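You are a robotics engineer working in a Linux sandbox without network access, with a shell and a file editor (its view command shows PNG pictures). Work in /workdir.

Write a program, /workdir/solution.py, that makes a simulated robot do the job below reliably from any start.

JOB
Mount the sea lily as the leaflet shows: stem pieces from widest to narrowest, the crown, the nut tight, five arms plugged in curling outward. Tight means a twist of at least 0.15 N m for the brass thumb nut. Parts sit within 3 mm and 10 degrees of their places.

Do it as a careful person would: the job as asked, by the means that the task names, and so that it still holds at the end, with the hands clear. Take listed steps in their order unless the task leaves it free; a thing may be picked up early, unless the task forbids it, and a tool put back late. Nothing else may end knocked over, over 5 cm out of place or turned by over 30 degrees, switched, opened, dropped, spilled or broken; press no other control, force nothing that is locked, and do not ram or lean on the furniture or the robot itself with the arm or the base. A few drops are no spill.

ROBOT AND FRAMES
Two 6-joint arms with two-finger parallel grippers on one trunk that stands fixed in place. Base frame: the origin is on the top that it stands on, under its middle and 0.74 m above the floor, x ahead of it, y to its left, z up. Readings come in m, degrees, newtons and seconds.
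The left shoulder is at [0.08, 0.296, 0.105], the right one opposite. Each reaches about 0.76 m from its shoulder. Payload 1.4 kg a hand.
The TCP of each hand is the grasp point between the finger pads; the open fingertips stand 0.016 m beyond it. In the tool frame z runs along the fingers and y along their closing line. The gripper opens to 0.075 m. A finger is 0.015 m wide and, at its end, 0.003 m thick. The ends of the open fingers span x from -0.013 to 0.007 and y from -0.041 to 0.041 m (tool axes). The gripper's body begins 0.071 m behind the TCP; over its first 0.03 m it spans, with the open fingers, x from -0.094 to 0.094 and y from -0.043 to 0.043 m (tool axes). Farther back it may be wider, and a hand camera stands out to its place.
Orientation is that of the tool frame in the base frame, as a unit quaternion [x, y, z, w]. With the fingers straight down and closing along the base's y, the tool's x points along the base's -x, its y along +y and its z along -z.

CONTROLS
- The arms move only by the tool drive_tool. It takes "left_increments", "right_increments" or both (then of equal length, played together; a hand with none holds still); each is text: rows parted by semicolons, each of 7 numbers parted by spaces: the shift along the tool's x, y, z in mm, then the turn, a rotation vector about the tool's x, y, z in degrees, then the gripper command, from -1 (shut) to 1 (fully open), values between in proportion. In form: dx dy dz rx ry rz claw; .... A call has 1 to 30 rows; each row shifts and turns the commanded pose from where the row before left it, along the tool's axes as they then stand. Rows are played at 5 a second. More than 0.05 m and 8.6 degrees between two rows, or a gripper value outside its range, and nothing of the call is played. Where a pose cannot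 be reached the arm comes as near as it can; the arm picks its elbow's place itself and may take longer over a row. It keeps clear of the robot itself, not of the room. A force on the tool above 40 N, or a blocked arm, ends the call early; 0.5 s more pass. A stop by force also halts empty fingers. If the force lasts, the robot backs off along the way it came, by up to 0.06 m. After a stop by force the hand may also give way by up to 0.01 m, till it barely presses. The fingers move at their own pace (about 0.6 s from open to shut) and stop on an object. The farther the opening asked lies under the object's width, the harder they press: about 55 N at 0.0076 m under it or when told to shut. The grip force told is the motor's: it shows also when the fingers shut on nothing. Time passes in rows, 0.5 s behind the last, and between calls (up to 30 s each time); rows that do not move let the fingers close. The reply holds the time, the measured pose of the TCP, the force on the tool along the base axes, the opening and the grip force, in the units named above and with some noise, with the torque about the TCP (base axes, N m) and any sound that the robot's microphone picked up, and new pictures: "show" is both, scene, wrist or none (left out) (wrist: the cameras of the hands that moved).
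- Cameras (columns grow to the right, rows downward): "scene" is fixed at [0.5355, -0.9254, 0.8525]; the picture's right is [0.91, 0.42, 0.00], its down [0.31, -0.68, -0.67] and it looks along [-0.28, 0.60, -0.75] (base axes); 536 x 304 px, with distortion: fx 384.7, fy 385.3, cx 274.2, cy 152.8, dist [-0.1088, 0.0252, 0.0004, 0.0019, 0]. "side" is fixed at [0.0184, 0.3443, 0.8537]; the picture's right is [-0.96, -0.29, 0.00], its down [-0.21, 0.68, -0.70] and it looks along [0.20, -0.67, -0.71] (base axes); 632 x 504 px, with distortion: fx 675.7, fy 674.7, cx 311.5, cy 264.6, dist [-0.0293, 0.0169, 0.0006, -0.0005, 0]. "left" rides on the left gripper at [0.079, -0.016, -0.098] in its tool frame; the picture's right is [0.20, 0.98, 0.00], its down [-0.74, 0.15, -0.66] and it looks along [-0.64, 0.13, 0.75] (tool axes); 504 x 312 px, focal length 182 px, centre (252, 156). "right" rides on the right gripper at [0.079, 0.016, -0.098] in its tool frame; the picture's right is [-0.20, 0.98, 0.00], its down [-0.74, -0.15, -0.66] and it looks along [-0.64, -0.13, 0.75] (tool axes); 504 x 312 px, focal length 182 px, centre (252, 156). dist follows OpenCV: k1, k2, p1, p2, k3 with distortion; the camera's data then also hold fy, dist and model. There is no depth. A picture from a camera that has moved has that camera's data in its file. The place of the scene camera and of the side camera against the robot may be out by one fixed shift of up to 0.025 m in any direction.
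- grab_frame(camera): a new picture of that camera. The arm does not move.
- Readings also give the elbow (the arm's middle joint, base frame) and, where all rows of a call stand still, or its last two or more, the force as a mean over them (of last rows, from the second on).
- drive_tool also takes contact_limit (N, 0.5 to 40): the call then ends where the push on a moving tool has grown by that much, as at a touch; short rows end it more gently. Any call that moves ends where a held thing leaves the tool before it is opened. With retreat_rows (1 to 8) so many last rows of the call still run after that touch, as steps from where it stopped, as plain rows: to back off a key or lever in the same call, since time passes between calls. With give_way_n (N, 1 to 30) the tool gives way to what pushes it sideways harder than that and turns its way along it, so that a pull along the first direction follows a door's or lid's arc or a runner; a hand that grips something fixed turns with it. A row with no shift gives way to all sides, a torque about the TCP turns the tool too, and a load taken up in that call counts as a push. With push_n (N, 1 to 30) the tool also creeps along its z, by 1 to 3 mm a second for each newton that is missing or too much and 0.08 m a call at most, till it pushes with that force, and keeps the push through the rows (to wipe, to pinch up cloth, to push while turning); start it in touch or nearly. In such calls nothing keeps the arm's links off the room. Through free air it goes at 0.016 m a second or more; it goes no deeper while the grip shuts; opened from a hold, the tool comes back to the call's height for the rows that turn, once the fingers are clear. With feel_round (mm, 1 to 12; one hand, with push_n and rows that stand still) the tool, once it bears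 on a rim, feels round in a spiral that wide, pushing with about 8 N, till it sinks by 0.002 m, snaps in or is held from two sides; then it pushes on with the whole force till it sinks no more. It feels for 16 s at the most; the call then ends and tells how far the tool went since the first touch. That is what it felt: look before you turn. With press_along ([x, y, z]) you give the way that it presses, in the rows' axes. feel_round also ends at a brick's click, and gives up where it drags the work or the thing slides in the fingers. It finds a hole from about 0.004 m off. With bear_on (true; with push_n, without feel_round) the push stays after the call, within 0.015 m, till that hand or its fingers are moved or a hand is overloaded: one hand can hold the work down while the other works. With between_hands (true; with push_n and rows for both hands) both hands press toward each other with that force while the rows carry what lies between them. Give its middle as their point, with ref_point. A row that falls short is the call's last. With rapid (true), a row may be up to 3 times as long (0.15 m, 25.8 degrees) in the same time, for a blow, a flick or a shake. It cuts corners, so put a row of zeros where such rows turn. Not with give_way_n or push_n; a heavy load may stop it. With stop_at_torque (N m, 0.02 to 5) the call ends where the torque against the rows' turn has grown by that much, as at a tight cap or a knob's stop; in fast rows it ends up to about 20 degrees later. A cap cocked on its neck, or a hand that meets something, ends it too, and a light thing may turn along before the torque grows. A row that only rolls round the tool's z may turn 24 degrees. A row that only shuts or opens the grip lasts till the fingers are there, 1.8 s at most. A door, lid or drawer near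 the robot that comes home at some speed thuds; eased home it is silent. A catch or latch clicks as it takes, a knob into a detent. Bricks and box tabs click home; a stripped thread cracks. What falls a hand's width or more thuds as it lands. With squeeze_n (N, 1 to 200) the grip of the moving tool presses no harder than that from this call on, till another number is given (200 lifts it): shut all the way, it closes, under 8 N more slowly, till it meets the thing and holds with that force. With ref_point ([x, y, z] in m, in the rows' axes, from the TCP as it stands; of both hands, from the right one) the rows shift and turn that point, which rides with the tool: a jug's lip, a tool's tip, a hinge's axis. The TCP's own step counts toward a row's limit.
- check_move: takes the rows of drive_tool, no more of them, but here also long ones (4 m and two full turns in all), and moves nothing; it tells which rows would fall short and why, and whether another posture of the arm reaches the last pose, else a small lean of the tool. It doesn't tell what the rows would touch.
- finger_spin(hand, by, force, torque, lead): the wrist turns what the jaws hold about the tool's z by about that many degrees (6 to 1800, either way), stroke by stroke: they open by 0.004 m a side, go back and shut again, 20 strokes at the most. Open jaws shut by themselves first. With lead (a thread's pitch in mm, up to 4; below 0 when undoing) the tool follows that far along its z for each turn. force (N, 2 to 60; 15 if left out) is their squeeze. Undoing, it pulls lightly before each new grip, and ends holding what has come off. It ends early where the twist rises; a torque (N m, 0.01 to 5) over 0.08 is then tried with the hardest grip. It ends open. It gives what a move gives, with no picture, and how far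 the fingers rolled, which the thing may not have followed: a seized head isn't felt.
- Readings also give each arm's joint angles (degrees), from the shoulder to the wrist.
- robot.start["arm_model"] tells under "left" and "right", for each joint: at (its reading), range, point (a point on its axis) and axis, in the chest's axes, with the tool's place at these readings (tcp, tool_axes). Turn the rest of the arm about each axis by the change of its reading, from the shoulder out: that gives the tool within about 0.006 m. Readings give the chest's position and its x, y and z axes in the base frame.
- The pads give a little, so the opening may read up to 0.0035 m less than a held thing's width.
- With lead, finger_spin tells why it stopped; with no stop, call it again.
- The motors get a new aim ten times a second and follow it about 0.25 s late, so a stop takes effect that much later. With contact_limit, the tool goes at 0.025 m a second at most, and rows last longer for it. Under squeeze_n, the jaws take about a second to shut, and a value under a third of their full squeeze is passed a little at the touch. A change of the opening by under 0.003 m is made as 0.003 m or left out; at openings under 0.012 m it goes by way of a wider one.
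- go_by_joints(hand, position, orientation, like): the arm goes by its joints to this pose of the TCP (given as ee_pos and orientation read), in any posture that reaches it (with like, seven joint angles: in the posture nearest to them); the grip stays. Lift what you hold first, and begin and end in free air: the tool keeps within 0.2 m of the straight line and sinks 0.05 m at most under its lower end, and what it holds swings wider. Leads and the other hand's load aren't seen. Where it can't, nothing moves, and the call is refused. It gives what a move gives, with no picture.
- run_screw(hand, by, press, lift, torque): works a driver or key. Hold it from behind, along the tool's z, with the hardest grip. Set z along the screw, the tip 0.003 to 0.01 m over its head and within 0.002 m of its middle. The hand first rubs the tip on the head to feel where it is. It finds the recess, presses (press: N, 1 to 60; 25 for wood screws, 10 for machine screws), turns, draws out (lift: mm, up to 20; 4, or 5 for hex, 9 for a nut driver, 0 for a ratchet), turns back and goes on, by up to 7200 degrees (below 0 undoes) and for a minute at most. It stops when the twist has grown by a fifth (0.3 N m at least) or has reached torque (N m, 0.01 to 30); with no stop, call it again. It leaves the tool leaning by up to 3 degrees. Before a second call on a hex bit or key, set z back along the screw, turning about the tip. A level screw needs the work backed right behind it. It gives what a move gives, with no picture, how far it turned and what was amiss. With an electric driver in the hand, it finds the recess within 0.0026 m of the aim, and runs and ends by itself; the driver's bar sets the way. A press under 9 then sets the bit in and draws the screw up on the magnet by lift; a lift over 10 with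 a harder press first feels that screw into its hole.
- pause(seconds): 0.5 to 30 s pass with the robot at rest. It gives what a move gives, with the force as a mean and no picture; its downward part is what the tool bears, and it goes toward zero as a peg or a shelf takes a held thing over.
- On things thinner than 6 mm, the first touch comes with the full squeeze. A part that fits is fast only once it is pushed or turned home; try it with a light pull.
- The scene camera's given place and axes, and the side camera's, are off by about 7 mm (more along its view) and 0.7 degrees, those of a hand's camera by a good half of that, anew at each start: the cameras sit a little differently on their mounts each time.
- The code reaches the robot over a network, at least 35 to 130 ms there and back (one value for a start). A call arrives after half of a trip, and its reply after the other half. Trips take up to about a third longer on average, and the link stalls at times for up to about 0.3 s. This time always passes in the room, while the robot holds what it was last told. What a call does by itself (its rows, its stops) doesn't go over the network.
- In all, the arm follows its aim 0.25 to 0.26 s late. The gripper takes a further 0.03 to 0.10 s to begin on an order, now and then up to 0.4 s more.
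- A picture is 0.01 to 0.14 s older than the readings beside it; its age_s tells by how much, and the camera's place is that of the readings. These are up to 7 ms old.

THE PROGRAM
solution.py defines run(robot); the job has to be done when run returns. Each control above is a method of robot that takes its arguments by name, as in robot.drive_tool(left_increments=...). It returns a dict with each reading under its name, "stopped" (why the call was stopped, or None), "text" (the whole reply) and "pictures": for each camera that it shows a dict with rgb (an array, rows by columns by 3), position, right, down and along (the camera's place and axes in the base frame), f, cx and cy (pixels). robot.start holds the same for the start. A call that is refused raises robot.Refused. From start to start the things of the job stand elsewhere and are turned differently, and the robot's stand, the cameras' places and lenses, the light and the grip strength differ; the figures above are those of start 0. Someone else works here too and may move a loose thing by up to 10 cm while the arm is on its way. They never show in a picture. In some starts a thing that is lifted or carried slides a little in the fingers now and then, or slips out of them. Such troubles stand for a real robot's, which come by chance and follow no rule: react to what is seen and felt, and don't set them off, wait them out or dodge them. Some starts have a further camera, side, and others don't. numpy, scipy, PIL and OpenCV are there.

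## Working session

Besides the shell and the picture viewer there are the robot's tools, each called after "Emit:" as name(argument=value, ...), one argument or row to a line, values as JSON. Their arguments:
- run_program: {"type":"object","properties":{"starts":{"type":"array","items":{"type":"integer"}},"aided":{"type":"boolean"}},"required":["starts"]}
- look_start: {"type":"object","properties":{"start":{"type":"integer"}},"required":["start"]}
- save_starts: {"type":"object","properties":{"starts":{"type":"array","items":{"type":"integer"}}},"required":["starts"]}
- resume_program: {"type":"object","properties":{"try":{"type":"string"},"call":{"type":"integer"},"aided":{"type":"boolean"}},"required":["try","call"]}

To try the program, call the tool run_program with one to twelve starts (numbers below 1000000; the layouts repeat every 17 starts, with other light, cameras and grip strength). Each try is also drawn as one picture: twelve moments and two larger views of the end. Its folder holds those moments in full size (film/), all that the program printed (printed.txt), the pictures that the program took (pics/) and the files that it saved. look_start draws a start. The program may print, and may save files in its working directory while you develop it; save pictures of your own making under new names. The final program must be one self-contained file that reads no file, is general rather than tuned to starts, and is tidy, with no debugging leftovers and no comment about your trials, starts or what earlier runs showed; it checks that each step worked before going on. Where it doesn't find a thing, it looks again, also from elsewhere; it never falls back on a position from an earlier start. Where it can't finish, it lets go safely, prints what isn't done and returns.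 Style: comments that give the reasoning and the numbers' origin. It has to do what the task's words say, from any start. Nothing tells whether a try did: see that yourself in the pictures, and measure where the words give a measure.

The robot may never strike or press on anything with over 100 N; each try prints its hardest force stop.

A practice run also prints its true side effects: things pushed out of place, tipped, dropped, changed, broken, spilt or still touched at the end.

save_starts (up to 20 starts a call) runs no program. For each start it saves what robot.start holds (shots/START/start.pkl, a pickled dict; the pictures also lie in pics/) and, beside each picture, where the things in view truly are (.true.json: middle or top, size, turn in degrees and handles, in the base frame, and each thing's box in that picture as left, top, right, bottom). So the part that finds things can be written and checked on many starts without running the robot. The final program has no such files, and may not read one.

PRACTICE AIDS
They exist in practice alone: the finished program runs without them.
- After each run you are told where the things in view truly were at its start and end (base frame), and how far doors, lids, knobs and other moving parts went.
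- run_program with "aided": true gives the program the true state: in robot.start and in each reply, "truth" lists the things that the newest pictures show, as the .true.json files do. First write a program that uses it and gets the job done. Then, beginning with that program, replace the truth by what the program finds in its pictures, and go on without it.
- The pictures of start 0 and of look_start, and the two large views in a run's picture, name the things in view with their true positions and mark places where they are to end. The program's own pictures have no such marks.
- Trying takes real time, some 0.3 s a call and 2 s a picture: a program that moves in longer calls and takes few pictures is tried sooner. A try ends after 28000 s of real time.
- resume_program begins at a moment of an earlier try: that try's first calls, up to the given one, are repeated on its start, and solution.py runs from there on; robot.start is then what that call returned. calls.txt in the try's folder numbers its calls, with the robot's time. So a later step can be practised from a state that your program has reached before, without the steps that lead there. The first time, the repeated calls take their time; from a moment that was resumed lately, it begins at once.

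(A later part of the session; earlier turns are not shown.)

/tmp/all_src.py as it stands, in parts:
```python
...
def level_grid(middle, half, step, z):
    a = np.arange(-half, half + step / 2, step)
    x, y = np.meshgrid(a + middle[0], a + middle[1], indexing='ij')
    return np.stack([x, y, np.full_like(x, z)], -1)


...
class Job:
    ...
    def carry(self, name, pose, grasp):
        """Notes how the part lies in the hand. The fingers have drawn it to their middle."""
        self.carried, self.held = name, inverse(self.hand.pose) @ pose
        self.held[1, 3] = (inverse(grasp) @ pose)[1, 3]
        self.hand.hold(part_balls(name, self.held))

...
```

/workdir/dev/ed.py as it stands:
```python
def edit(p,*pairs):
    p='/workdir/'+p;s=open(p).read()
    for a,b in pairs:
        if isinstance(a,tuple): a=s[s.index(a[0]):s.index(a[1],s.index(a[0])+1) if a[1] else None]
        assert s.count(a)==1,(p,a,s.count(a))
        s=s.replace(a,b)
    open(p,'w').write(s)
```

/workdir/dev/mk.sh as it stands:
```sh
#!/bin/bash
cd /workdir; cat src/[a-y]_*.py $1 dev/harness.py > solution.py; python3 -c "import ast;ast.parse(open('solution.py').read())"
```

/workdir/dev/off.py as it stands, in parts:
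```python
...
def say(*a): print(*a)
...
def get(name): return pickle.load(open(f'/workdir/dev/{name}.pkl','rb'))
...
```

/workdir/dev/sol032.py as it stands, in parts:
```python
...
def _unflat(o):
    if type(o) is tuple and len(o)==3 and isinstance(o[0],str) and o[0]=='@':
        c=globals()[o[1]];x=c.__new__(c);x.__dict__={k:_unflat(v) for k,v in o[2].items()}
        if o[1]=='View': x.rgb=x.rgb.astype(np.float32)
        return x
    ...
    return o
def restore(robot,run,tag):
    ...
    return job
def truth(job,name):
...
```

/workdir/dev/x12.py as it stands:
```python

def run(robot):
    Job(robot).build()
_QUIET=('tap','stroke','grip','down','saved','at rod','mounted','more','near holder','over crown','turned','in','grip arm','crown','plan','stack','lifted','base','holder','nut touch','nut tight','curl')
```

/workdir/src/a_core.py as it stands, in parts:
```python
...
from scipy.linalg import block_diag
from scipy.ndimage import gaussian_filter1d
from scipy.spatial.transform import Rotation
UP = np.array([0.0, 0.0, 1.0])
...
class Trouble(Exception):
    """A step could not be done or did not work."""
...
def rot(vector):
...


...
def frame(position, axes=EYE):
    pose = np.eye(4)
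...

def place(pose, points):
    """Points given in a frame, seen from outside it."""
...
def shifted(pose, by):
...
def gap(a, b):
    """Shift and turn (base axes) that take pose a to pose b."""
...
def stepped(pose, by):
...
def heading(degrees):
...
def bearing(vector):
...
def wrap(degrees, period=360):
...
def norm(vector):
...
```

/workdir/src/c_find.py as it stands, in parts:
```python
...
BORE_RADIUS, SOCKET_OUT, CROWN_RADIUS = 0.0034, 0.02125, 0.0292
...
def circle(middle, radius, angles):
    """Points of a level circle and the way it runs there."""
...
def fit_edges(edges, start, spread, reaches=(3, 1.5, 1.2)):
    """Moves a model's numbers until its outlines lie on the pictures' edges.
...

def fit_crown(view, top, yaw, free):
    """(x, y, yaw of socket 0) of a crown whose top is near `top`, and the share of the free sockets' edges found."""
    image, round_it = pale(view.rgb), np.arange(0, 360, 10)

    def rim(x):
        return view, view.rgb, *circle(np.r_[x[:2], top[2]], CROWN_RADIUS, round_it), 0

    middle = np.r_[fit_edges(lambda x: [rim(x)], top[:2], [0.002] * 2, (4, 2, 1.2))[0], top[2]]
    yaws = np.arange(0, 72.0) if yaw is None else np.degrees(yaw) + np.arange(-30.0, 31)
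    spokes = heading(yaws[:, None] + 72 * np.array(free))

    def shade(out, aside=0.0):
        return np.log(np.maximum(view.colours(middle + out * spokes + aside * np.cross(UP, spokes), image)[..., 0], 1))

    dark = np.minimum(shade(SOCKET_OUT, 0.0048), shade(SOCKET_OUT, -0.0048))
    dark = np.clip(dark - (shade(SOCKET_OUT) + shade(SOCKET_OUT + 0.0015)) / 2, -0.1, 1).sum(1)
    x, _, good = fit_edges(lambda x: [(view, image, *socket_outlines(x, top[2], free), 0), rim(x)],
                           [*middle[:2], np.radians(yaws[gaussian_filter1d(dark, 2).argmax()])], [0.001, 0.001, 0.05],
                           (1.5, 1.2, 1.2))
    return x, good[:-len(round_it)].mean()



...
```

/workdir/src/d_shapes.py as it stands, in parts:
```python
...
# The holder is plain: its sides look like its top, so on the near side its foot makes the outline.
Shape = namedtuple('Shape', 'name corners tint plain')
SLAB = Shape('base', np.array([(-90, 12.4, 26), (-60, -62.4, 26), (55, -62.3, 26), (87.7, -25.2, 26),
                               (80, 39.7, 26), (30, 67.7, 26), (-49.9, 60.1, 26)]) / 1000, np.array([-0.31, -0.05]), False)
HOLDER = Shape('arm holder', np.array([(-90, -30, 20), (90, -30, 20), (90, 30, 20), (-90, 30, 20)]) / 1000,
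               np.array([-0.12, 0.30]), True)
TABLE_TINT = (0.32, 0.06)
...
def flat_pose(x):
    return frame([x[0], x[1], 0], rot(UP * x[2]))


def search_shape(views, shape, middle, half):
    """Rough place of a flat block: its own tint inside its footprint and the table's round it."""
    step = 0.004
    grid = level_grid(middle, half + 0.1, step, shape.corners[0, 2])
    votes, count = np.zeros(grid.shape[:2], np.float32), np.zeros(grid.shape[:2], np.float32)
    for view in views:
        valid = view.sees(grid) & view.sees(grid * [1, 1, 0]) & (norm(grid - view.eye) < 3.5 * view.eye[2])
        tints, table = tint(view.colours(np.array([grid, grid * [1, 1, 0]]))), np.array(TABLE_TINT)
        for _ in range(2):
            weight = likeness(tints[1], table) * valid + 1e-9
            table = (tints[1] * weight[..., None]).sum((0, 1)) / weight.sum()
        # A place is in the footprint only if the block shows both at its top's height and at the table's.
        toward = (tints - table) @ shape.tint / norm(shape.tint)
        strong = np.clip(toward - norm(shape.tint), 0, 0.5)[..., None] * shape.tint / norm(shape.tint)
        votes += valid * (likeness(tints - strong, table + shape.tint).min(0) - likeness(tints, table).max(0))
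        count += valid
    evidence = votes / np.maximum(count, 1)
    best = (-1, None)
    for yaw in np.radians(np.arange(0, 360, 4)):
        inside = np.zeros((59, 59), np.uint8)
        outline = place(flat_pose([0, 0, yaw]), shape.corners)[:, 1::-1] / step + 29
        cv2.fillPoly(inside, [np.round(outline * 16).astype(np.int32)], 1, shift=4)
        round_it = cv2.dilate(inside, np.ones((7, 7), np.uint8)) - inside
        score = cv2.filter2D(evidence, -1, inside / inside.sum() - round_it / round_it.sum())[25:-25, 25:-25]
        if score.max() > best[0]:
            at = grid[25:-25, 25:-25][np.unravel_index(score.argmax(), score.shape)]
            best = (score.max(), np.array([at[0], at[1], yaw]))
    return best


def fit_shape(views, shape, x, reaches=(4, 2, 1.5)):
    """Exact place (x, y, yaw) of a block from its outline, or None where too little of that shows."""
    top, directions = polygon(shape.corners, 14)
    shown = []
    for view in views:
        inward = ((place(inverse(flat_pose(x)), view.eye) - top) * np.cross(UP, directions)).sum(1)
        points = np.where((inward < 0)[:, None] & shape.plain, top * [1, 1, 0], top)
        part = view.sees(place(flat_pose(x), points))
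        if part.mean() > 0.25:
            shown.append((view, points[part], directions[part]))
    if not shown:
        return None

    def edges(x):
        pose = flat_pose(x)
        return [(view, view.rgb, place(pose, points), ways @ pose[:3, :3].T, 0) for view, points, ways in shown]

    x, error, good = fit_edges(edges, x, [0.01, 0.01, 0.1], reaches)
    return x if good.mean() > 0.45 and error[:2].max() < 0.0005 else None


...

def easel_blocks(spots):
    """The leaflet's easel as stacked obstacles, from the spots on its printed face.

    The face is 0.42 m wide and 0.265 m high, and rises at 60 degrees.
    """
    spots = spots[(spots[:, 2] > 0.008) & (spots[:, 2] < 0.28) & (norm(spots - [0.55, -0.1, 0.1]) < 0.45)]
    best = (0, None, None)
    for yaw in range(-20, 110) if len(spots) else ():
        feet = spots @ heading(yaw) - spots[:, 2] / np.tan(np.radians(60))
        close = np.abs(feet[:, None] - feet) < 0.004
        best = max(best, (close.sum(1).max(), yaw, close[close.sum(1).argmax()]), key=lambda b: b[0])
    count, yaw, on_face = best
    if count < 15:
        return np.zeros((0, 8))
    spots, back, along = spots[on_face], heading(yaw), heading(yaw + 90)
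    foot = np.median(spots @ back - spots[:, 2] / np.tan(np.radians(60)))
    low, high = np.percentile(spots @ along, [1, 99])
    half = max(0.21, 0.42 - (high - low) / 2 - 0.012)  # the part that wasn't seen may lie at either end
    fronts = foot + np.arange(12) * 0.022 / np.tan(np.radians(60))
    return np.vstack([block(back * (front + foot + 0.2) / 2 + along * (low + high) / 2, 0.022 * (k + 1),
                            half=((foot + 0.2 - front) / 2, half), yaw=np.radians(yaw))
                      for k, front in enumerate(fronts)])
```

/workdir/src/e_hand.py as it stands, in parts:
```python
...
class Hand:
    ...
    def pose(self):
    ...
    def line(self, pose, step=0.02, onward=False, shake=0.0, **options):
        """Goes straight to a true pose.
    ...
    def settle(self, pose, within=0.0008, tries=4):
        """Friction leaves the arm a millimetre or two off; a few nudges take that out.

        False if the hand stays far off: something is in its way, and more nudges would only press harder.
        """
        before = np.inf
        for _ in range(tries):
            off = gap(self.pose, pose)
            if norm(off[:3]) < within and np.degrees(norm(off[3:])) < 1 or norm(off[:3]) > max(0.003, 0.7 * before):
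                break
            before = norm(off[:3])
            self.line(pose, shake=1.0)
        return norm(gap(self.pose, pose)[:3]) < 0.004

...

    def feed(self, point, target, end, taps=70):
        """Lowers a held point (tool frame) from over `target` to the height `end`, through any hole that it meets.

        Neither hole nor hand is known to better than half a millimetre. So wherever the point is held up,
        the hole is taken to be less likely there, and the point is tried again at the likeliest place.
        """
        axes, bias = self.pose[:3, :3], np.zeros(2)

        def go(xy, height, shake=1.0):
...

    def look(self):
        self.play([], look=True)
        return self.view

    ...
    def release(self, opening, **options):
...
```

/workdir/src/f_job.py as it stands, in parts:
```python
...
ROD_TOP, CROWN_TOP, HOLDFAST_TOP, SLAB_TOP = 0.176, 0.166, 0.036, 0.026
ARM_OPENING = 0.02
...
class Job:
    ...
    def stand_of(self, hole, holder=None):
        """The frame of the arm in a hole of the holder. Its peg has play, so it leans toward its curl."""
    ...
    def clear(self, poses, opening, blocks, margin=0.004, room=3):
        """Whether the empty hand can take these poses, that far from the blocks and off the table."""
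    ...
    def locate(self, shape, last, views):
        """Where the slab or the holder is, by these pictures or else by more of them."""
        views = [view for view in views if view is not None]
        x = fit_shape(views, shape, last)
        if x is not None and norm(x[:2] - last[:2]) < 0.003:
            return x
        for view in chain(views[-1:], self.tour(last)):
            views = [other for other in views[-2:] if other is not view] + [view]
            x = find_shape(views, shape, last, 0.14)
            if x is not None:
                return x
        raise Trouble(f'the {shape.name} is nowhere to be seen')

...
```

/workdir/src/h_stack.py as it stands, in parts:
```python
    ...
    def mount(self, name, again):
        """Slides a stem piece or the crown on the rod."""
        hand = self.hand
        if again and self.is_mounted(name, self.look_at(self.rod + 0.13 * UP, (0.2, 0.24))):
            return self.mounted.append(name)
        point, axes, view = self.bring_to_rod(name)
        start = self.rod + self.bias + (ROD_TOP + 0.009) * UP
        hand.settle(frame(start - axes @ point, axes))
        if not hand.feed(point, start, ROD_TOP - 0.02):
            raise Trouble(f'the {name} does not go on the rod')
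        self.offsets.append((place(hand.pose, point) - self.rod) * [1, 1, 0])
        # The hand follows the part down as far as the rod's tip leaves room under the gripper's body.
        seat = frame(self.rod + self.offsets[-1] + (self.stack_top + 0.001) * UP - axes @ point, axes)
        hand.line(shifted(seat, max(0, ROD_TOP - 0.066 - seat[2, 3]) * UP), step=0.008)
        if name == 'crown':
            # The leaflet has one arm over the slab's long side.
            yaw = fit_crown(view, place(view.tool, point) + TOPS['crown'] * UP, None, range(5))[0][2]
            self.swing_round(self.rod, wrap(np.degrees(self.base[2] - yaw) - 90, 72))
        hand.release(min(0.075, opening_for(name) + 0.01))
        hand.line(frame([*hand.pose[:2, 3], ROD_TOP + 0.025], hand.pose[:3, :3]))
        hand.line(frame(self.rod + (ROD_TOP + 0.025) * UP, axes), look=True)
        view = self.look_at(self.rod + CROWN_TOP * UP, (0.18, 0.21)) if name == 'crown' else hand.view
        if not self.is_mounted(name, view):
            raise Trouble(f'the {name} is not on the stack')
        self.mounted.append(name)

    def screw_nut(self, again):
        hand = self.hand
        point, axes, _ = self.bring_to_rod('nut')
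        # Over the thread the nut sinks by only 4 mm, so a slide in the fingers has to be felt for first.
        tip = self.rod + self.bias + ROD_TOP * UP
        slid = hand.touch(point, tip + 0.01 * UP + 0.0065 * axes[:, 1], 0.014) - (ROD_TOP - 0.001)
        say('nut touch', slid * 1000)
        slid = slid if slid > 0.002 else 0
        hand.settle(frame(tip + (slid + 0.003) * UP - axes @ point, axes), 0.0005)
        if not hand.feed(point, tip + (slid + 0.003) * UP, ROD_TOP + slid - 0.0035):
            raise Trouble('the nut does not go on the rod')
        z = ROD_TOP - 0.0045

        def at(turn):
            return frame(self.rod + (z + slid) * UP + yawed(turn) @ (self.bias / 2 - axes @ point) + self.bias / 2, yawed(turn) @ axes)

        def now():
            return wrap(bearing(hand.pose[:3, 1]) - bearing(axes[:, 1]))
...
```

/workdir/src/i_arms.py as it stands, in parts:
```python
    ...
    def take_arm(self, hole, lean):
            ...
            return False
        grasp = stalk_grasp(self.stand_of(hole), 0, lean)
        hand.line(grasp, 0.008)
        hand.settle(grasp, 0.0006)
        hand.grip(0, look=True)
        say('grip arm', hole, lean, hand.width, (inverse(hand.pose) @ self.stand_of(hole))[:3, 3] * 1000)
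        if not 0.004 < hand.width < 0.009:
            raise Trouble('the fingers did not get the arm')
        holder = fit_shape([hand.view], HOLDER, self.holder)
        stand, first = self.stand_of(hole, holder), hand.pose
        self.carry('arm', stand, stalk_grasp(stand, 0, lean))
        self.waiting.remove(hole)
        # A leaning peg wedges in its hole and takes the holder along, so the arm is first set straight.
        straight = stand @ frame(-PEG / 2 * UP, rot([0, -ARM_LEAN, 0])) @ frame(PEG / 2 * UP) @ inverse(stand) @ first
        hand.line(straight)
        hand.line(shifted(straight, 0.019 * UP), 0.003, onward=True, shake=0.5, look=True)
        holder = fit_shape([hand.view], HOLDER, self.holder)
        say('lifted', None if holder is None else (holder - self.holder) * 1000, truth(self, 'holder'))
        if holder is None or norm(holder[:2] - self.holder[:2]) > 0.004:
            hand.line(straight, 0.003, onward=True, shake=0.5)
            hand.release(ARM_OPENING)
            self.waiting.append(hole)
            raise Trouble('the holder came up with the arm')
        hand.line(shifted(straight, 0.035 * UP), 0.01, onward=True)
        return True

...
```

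```bash
cd /workdir && cat > /tmp/e.py <<'E'
exec(open('dev/ed.py').read())
edit('src/e_hand.py',
(('        before = np.inf\n','        return norm(gap(self.pose, pose)[:3]) < 0.004'),'''        before = np.zeros(3)
        for _ in range(tries):
            off = gap(self.pose, pose)
            if norm(off[:3]) < within and np.degrees(norm(off[3:])) < 1 or off[:3] @ before > max(0.003, norm(before)) ** 2 * 0.8:
                break
            before = off[:3]
            self.line(stepped(pose, -0.25 * off), shake=1.0)
'''),
(('    def feed(self','    def look(self'),'''    def feed(self, point, mouth, depth, taps=80):
        """Lowers a held point (tool frame) by `depth` into the hole at `mouth`. False if it finds no way in.

        Neither hole nor hand is known to better than a millimetre. So wherever the point is held up,
        the hole is taken to be less likely there, and the point is tried again at the likeliest place.
        """
        axes, bias, end = self.pose[:3, :3], np.zeros(2), mouth[2] - depth

        def go(xy, height, shake=1.0):
            self.line(frame(np.r_[xy + bias, height] - axes @ point, axes), 0.002, onward=True, shake=shake)
            return place(self.pose, point)

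        round_it = level_grid([0, 0], 0.006, 0.0002, 0)[..., :2].reshape(-1, 2)
        at_first = (1 + (norm(round_it) / 0.0012) ** 2) ** -2
        self.aim, odds, middle, spot, z = self.q, at_first, mouth[:2], mouth[:2], place(self.pose, point)[2]
        rims, stuck = [mouth[2] - 0.001], 0
        for _ in range(taps):
            aim = max(z - 0.006, end - 0.002) - 0.0015 * stuck
            at = go(spot, aim)
            say('   tap', stuck, (spot - mouth[:2]) * 1000, 'aim %.1f' % ((aim - mouth[2]) * 1000), (at - mouth) * 1000, self.force)
            if at[2] < end + 0.0005:
                return True
            sunk = np.median(rims[-7:]) - at[2]
            if sunk > 0.0015 and stuck < (6 if sunk > 0.004 else 2):
                # It is in, or on the lip. A close fit jams easily, so it is pressed harder before it is lifted.
                stuck = stuck + 1 if at[2] > z - 0.001 else 0
                odds, middle, spot, z = at_first, at[:2], at[:2], at[2]
                continue
            bias += 0.3 * (spot - at[:2])
            if at[2] < aim + 0.002 or sunk < -0.012:
                z = aim
            else:
                rims += [at[2]] * (not stuck)
                odds = odds * (1 - 0.8 * np.exp(-(norm(middle + round_it - at[:2]) / 0.0009) ** 2))
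                odds = odds * (1 - 0.3 * np.exp(-(norm(middle + round_it - spot) / 0.0009) ** 2))
                go(spot, at[2] + 0.001, 0)
                spot, z, stuck = middle + round_it[odds.argmax()], at[2] + 0.002, 0
                go(spot, z + 0.001)
        return False

'''))
edit('src/h_stack.py',
('if not hand.feed(point, start, ROD_TOP - 0.02):','if not hand.feed(point, start - 0.009 * UP, 0.018):'),
('if not hand.feed(point, tip + (slid + 0.003) * UP, ROD_TOP + slid - 0.0035):','if not hand.feed(point, tip + slid * UP, 0.0035):'))
edit('src/d_shapes.py',
('''    return frame([x[0], x[1], 0], rot(UP * x[2]))''','''    """The frame at (x, y, yaw), on the table unless a height follows."""
    return frame([x[0], x[1], sum(x[3:])], rot(UP * x[2]))'''),
('"""Rough place of a flat block: its own tint inside its footprint and the table\'s round it."""','"""Likely places of a flat block: its own tint inside its footprint and the table\'s round it."""'),
('    best = (-1, None)\n','    scores, places = [], []\n'),
(('        if score.max() > best[0]:','def fit_shape'),'''        scores.append(score.max())
        places.append(np.r_[grid[25:-25, 25:-25][np.unravel_index(score.argmax(), score.shape)][:2], yaw])
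    peaks = (scores >= maximum_filter1d(scores, 7, mode='wrap')) & (np.array(scores) > max(0.4, 0.7 * max(scores)))
    return [x + [0, 0, turn] for x in np.array(places)[peaks] for turn in (0, -0.1, 0.1)]


'''),
('''"""Exact place (x, y, yaw) of a block from its outline, or None where too little of that shows."""''','''"""The share of a block's outline that the pictures bear out, and its exact place, as for flat_pose()."""'''),
('''    if not shown:
        return None
''','''    if not shown:
        return 0, x
'''),
(('    x, error, good = fit_edges(edges, x, [0.01','def easel_blocks'),'''    x, error, good = fit_edges(edges, x, [0.01, 0.01, 0.1, 0.003][:len(x)], reaches)
    return good.mean() * (error[:2].max() < 0.0005), x


def find_shape(views, shape, middle, half):
    """Where a block is, or None. A slab turned the wrong way fits by up to two thirds."""
    fits = [fit_shape(views, shape, fit_shape(views, shape, x, (8, 4))[1]) for x in search_shape(views, shape, middle, half)]
    share, x = max(fits, key=lambda fit: fit[0], default=(0, None))
    return x if share > shape.share else None


'''),
("'name corners tint plain')","'name corners tint plain share')"),
('np.array([-0.31, -0.05]), False)','np.array([-0.31, -0.05]), False, 0.68)'),('np.array([-0.12, 0.30]), True)','np.array([-0.12, 0.30]), True, 0.5)'))
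edit('src/a_core.py',('import gaussian_filter1d','import gaussian_filter1d, maximum_filter1d'))
edit('src/f_job.py',('''        x = fit_shape(views, shape, last)
        if x is not None and norm(x[:2] - last[:2]) < 0.003:''','''        share, x = fit_shape(views, shape, last)
        if share > 0.9 * shape.share and norm(x[:2] - last[:2]) < 0.003:'''))
edit('src/c_find.py',
('def fit_crown(view','''def fit_rim(view, top):
    """The middle of the crown's top, in all three directions, from the far half of its rim; or None."""
    angles = bearing(top - view.eye) + np.arange(-100, 101, 5)
    x, _, good = fit_edges(lambda x: [(view, view.rgb, *circle(x, CROWN_RADIUS, angles), 0)], top, [0.003] * 3, (4, 2, 1.2))
    return x if good.mean() > 0.42 and norm(x - top) < 0.005 else None


def fit_crown(view'''))
edit('src/i_arms.py',
(('        holder = fit_shape([hand.view], HOLDER, self.holder)\n        stand','        self.carry(\'arm\''),'''        # So far out, the hand's height is off by up to 2 mm, which this flat view would double into the distance.
        share, holder = fit_shape([hand.view], HOLDER, np.r_[self.holder, 0])
        holder = holder if share > HOLDER.share else np.r_[self.holder, 0]
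        stand, first = self.stand_of(hole, holder), hand.pose
'''),
(('        holder = fit_shape([hand.view], HOLDER, self.holder)\n        say','        hand.line(shifted(straight, 0.035'),'''        share, after = fit_shape([hand.view], HOLDER, holder)
        say('lifted', share, (after - holder) * 1000, holder[3] * 1000, truth(self, 'holder'))
        if share < HOLDER.share or after[3] > holder[3] + 0.004:
            hand.line(shifted(straight, 0.002 * UP), 0.003, onward=True, shake=0.5)
            if hand.pose[2, 3] < straight[2, 3] + 0.005:
                hand.release(ARM_OPENING)
                self.waiting.append(hole)
                raise Trouble('the holder came up with the arm')
'''))
E
python3 /tmp/e.py; cat > /tmp/d2.py <<'E'
exec(open('/workdir/dev/off.py').read())
D=get('loc'+sys.argv[1]);f0=fit_shape;G=[]
def fit_shape(*a):
    r=f0(*a)
    if len(a)==3: G.append(r)
    return r
for k,d in enumerate(D):
    if d['view'] is None or d['shape']=='base' and d['n']==7 and k%4: continue
    S=SLAB if d['shape']=='base' else HOLDER;per=360 if S is SLAB else 180
    v=_unflat(d['view']);T=[t for t in d['truth'] if d['shape'] in t['name']][0]
    G.clear();t=time.time();x=find_shape([v],S,d['last'],0.14)
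    ok=lambda x:abs(wrap(np.degrees(x[2])-T['yaw'],per))<4
    print(d['run'][9:],d['i'],d['shape'][0],d['n'],'%.2f/%.2f/%.2f'%(f0([v],S,d['last'])[0],max([s for s,x in G if ok(x)],default=0),max([s for s,x in G if not ok(x)],default=0)),'NONE' if x is None else '' if ok(x) else 'WRONG',end='; ')
print(time.time()-t)
for run in (['022_start%d'%k for k in range(6)]+['024_start%d'%k for k in range(6,14)]+['030_start%d'%k for k in (14,15,16)])[sys.argv[1]=='a'::2]:
    job=restore(None,run,'survey');o=[]
    for S,m,h in ((SLAB,job.foot + 0.32 * heading(0), 0.2),(HOLDER,job.foot + 0.48 * heading(-18), 0.24)):
        G.clear();find_shape(job.views,S,m,h);o.append(max(s for s,x in G))
    print(run,np.array(o),end=';')
E
python3 /tmp/d2.py a > /tmp/o0 & python3 /tmp/d2.py b > /tmp/o1; wait; cat /tmp/o0 /tmp/o1
```

```text
0 25 b 0 0.92/0.92/0.61 ; 0 44 b 1 0.93/0.94/0.61 ; 0 96 b 2 0.89/0.91/0.61 ; 0 118 b 3 0.96/0.96/0.62 ; 0 138 b 4 0.90/0.90/0.57 ; 0 178 b 5 0.90/0.90/0.56 ; 0 198 b 6 0.76/0.76/0.60 ; 0 350 a 7 0.82/0.84/0.00 ; 0 361 a 7 0.93/0.93/0.00 ; 0 362 a 7 0.93/0.93/0.00 ; 0 391 a 7 0.95/0.95/0.00 ; 0 420 a 7 0.96/0.96/0.00 ; 0 449 a 7 0.98/0.98/0.00 ; 0 482 a 7 1.00/1.00/0.00 ; 0 549 b 7 0.37/0.82/0.55 ; 0 571 a 7 1.00/1.00/0.00 ; 0 581 a 7 1.00/0.73/0.00 ; 5 59 b 0 0.36/0.77/0.49 ; 5 74 b 0 0.95/0.95/0.65 ; 5 106 b 1 0.97/0.97/0.61 ; 5 148 b 2 0.97/0.98/0.58 ; 5 168 b 3 0.95/0.95/0.63 ; 5 244 b 4 0.87/0.87/0.55 ; 5 459 b 4 0.92/0.92/0.62 ; 5 488 b 5 0.91/0.91/0.53 ; 5 515 b 6 0.84/0.84/0.56 ; 5 722 a 7 0.75/0.55/0.00 ; 5 733 a 7 0.64/0.62/0.00 ; 5 734 a 7 0.68/0.66/0.00 ; 5 735 a 7 0.70/0.70/0.00 ; 5 773 a 7 0.89/0.91/0.00 ; 5 774 a 7 0.71/0.71/0.00 ; 5 1014 a 7 0.95/0.95/0.00 ; 5 1015 a 7 0.71/0.71/0.00 ; 5 1046 a 7 0.71/0.71/0.00 ; 5 1077 a 7 0.70/0.70/0.00 ;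 5 1116 a 7 0.88/0.88/0.00 ; 14 23 b 0 0.97/0.97/0.51 ; 14 53 b 1 0.98/0.98/0.59 ; 14 277 b 1 0.95/0.95/0.56 ; 14 300 b 2 0.95/0.95/0.60 ; 14 323 b 3 0.97/0.97/0.57 ; 14 344 b 4 0.98/0.98/0.54 ; 14 370 b 5 0.92/0.92/0.53 ; 14 392 b 6 0.71/0.72/0.51 ; 14 571 a 7 0.71/0.71/0.00 ; 14 583 a 7 0.93/0.95/0.00 ; 14 584 a 7 0.66/0.66/0.00 ; 14 625 a 7 0.71/0.71/0.00 ; 14 658 a 7 0.64/0.65/0.00 ; 14 691 a 7 0.71/0.71/0.00 ; 14 725 a 7 0.69/0.69/0.00 ; 14 741 a 7 0.95/0.95/0.00 ; 0.11357474327087402
022_start1 [0.93 0.51];022_start3 [0.93 0.53];022_start5 [0.92 0.43];024_start7 [0.98 0.47];024_start9 [0.98 0.67];024_start11 [0.97 0.84];024_start13 [0.93 0.43];030_start15 [0.99 0.79];16 103 b 0 0.97/0.97/0.53 ; 16 128 b 1 0.96/0.96/0.51 ; 16 153 b 2 0.97/0.97/0.54 ; 16 175 b 3 1.00/1.00/0.55 ; 16 194 b 4 0.96/0.96/0.53 ; 16 219 b 5 0.92/0.91/0.52 ; 16 282 b 6 0.79/0.79/0.52 ; 16 425 a 7 0.88/0.89/0.00 ; 16 426 a 7 0.93/0.93/0.00 ; 16 455 a 7 0.71/0.71/0.00 ; 16 480 b 7 0.33/0.90/0.43 ; 16 483 a 7 0.74/0.74/0.00 ; 16 509 a 7 0.92/0.94/0.00 ; 16 521 b 7 0.96/0.97/0.51 ; 16 524 a 7 0.96/0.96/0.00 ; 16 525 a 7 0.90/0.92/0.00 ; 16 535 a 7 0.95/0.95/0.00 ; 16 536 a 7 0.92/0.92/0.00 ; 16 548 a 7 0.95/0.95/0.00 ; 16 549 a 7 0.94/0.96/0.00 ; 10 69 b 0 0.96/0.96/0.58 ; 10 100 b 1 0.94/0.94/0.56 ; 10 153 b 2 0.96/0.98/0.57 ; 10 174 b 3 0.95/0.95/0.59 ; 10 194 b 4 0.95/0.95/0.56 ; 10 212 b 5 0.94/0.94/0.60 ; 10 239 b 6 0.79/0.79/0.57 ; 10 379 b 7 0.85/0.86/0.56 ; 10 381 a 7 0.71/0.71/0.00 ; 10 382 a 7 0.89/0.89/0.00 ; 10 410 a 7 0.86/0.86/0.00 ; 10 445 a 7 0.80/0.82/0.00 ; 10 476 a 7 0.56/0.57/0.00 ; 10 510 a 7 0.98/0.98/0.00 ; 10 548 b 7 0.84/0.84/0.58 ; 3 25 b 0 0.31/0.92/0.55 ; 3 26 b 0 0.96/0.97/0.66 ; 3 45 b 1 0.92/0.91/0.62 ; 3 67 b 2 0.91/0.91/0.59 ; 3 95 b 3 0.97/0.97/0.66 ; 3 115 b 4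 0.91/0.91/0.64 ; 3 141 b 5 0.93/0.47/0.59 NONE; 3 165 b 6 0.76/0.76/0.64 ; 3 355 a 7 0.67/0.64/0.00 ; 3 356 a 7 0.61/0.68/0.00 ; 3 595 b 7 0.84/0.84/0.53 ; 3 597 a 7 0.73/0.71/0.00 ; 3 598 a 7 0.70/0.65/0.00 ; 3 641 a 7 0.82/0.82/0.00 ; 3 642 a 7 0.64/0.64/0.00 ; 3 748 a 7 0.69/0.67/0.00 ; 3 876 b 7 0.52/0.96/0.49 ; 3 894 a 7 0.84/0.84/0.00 ; 3 902 b 7 0.36/0.83/0.32 ; 3 909 a 7 0.84/0.84/0.00 ; 3 927 b 7 0.33/0.87/0.52 ; 3 959 b 7 0.96/0.96/0.47 ; 3 961 a 7 0.86/0.86/0.00 ; 0.11706852912902832
022_start0 [0.94 0.47];022_start2 [0.87 0.82];022_start4 [0.96 0.78];024_start6 [0.96 0.84];024_start8 [0.95 0.52];024_start10 [0.96 0.57];024_start12 [0.96 0.62];030_start14 [0.96 0.59];030_start16 [0.97 0.73];
```

```bash
cd /workdir && wc -l src/*.py dev/harness.py dev/x12.py dev/mk.sh && cat src/a_core.py
```

```text
   222 src/a_core.py
   200 src/b_view.py
   185 src/c_find.py
   106 src/d_shapes.py
    71 src/d_t_parts.py
   305 src/e_hand.py
   198 src/f_job.py
   157 src/g_parts.py
   129 src/h_stack.py
   395 src/i_arms.py
    57 dev/harness.py
     4 dev/x12.py
     2 dev/mk.sh
  2031 total
from collections import namedtuple
from functools import lru_cache
from itertools import chain, islice, product

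import cv2
import numpy as np
from scipy.linalg import block_diag
from scipy.ndimage import gaussian_filter1d, maximum_filter1d
from scipy.spatial.transform import Rotation

UP = np.array([0.0, 0.0, 1.0])
EYE = np.eye(3)


class Trouble(Exception):
    """A step could not be done or did not work."""


class Slipped(Trouble):
    """The hand has lost what it held."""


# ---------------------------------------------------------------- geometry

def rot(vector):
    return cv2.Rodrigues(np.asarray(vector, float))[0]


def rotvec(matrix):
    return Rotation.from_matrix(matrix).as_rotvec()


def frame(position, axes=EYE):
    pose = np.eye(4)
    pose[:3, :3], pose[:3, 3] = axes, position
    return pose


def place(pose, points):
    """Points given in a frame, seen from outside it."""
    return np.asarray(points) @ pose[:3, :3].T + pose[:3, 3]


def inverse(pose):
    return frame(-pose[:3, :3].T @ pose[:3, 3], pose[:3, :3].T)


def shifted(pose, by):
    return frame(pose[:3, 3] + by, pose[:3, :3])


def gap(a, b):
    """Shift and turn (base axes) that take pose a to pose b."""
    return np.r_[b[:3, 3] - a[:3, 3], rotvec(b[:3, :3] @ a[:3, :3].T)]


def stepped(pose, by):
    return frame(pose[:3, 3] + by[:3], rot(by[3:]) @ pose[:3, :3])


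def heading(degrees):
    a = np.radians(degrees)
    return np.stack([np.cos(a), np.sin(a), np.zeros_like(a)], -1)


def bearing(vector):
    return np.degrees(np.arctan2(vector[1], vector[0]))


def wrap(degrees, period=360):
    return (degrees + period / 2) % period - period / 2


def yawed(degrees):
    return rot(UP * np.radians(degrees))


def facing(yaw, lean):
    """Tool axes with a level closing line: the hand camera looks toward yaw, and the
    fingers lean that way from straight down."""
    return yawed(yaw) @ np.diag([-1.0, 1.0, -1.0]) @ rot([0, -np.radians(lean), 0])


def lean_of(pose):
    """The lean with which facing() gives these tool axes."""
    return np.degrees(np.arctan2(-pose[2, 0], -pose[2, 2]))


def backed(pose, by=0.04):
    """Where the hand is before it slides its fingers round a thing."""
    return shifted(pose, -by * pose[:3, 2])


def norm(vector):
    return np.linalg.norm(vector, axis=-1)


# ---------------------------------------------------------------- the arm

class Kinematics:
    """The right arm as the motors see it. Angles are in radians."""
    JOINTS = [0, 1, 3, 4, 5, 6]  # the third reading is a joint that this arm lacks

    def __init__(self, start):
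        model, chest = start['arm_model']['right'], np.array(start['chest position'])
        self.zero = np.radians(model['at'])[self.JOINTS]
        self.limits = np.radians(model['range'])[self.JOINTS]
        self.points = np.array(model['point'])[self.JOINTS] + chest
        axes = np.array(model['axis'])[self.JOINTS]
        self.axes = axes / norm(axes)[:, None]
        self.tool = frame(model['tcp'] + chest, Rotation.from_matrix(np.array(model['tool_axes']).T).as_matrix())
        self.foot = self.points[0] * [1, 1, 0]

    def chain(self, q):
        """The tool's pose, and each joint's axis and point."""
        turn, shift, axes, points = EYE, np.zeros(3), np.zeros((6, 3)), np.zeros((6, 3))
        for k in range(6):
            axes[k], points[k] = turn @ self.axes[k], turn @ self.points[k] + shift
            turn = turn @ rot(self.axes[k] * (q[k] - self.zero[k]))
            shift = points[k] - turn @ self.points[k]
        return frame(shift, turn) @ self.tool, axes, points

    def jacobian(self, q):
        pose, axes, points = self.chain(q)
        return pose, np.vstack([np.cross(axes, pose[:3, 3] - points).T, axes.T])

    def solve(self, pose, near=None):
        """Joint angles for a pose, elbow up, or None. The limits are not looked at."""
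        if near is None:
            turn = bearing(pose[:3, 3] - self.foot)
            near = np.radians([turn, 15, 80, 60, 90, wrap(turn - bearing(pose[:3, 1]) + 90)])
        q = np.array(near, float)
        for _ in range(40):
            now, jac = self.jacobian(q)
            error = gap(now, pose)
            if np.abs(error).max() < 1e-5:
                return q
            step = jac.T @ np.linalg.solve(jac @ jac.T + 1e-5 * np.eye(6), error)
            q += step * min(1, 0.45 / np.abs(step).max())
        return None

    def room(self, q):
        """Degrees left to the nearest joint limit."""
        if q is None:
            return -99
        return np.degrees(np.minimum(q - self.limits[:, 0], self.limits[:, 1] - q).min())


class Model:
    """Where the hand and its camera truly are, given the motors' readings.

    The stand leans, each joint has a false zero, sags under its load and has play, and the
    camera sits a little off its drawn place. All of it is new at each start and is found by
    calibrate(). The figures are the typical value and the spread of each kind of error.
    """
    ZERO, SAG, SLACK, PLAY, STAND, MOUNT = (slice(0, 6), slice(6, 12), slice(12, 18), slice(18, 24),
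                                            slice(24, 30), slice(30, 36))
    DEG = np.pi / 180
    TYPICAL = np.r_[np.zeros(6),
                    np.array([0, 0.04, 0.15, 0.35, 1.0, 0.5]) * DEG,
                    np.zeros(6),
                    np.array([-0.12, -0.01, -0.02, 0, -0.05, -0.01]) * DEG,
                    -0.008, 0, 0, 0, -0.85 * DEG, 0,
                    np.zeros(6)]
    SPREAD = np.r_[np.array([0.001, 0.5, 0.4, 2.5, 2.5, 3.5]) * DEG,
                   np.array([0.001, 0.1, 0.15, 0.4, 1.0, 1.0]) * DEG,
                   np.array([0.001, 0.1, 0.001, 0.3, 0.5, 0.5]) * DEG,
                   np.array([0.04, 0.02, 0.02, 0.02, 0.04, 0.04]) * DEG,
                   1e-5, 1e-5, 0.003, 0.2 * DEG, 0.3 * DEG, 0.001 * DEG,
                   0.005, 0.003, 0.005, [0.25 * DEG] * 3]
    MASSES = np.array([1.4, 1.0, 0.45, 0.4, 0.6])  # kg, upper arm to hand; only their ratios matter

    def __init__(self, start):
        self.arm = Kinematics(start)
        self.drawn_mount = inverse(self.arm.tool) @ camera_pose(start['pictures']['right'])
        self.x = self.TYPICAL.copy()

    def joints(self, reply):
        """Joint angles, finer than their readings: the tool's and the camera's poses tell more digits."""
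        q = np.radians(reply['right_joint angles'])[Kinematics.JOINTS]
        pose, jac = self.arm.jacobian(q)
        told = frame(reply['right_ee_pos'], Rotation.from_quat(reply['right_orientation']).as_matrix())
        rows = [(np.eye(6), np.zeros(6), [6e-4] * 6), (jac, gap(pose, told), [1e-4] * 3 + [8e-4] * 3)]
        if 'right' in reply.get('pictures', {}):
            told = camera_pose(reply['pictures']['right']) @ inverse(self.drawn_mount)
            rows.append((jac, gap(pose, told), [1e-4] * 3 + [1e-4] * 3))
        a = np.vstack([j / np.array(s)[:, None] for j, _, s in rows])
        return q + np.linalg.lstsq(a, np.concatenate([e / s for _, e, s in rows]), rcond=None)[0]

    def errors(self, q, side, x):
        """True minus read joint angles; side tells which way each joint last turned."""
        pose, axes, at = self.arm.chain(q)
        middles = np.array([(at[1] + at[2]) / 2, (at[2] + at[3]) / 2, (at[3] + at[4]) / 2,
                            at[5], at[5] + 0.02 * pose[:3, 2]])
        levers = np.cross(UP, axes)
        carried = np.arange(1, 6)[None] >= np.arange(6)[:, None]
        torque = -9.81 * (carried * self.MASSES * np.einsum('jmk,jk->jm', middles - at[:, None], levers)).sum(1)
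        return x[self.ZERO] + x[self.SAG] * torque + x[self.SLACK] * np.tanh(torque / 0.1) + x[self.PLAY] * side

    def stand(self, x):
        at = self.arm.points[0]
        return stepped(frame(at), x[self.STAND]) @ frame(-at)

    def tool(self, q, side=0, x=None):
        x = self.x if x is None else x
        return self.stand(x) @ self.arm.chain(q + self.errors(q, side, x))[0]

    def mount(self, x=None):
        return stepped(self.drawn_mount, (self.x if x is None else x)[self.MOUNT])

    def readings_for(self, pose, side=0, near=None):
        """The joint readings at which the tool truly has this pose, or None."""
        true = self.arm.solve(inverse(self.stand(self.x)) @ pose, near)
        if true is None:
            return None
        return true - self.errors(true - self.errors(true, side, self.x), side, self.x)


def camera_pose(picture):
    axes = np.array([picture['right'], picture['down'], picture['along']]).T
    return frame(picture['position'], Rotation.from_matrix(axes).as_matrix())
```

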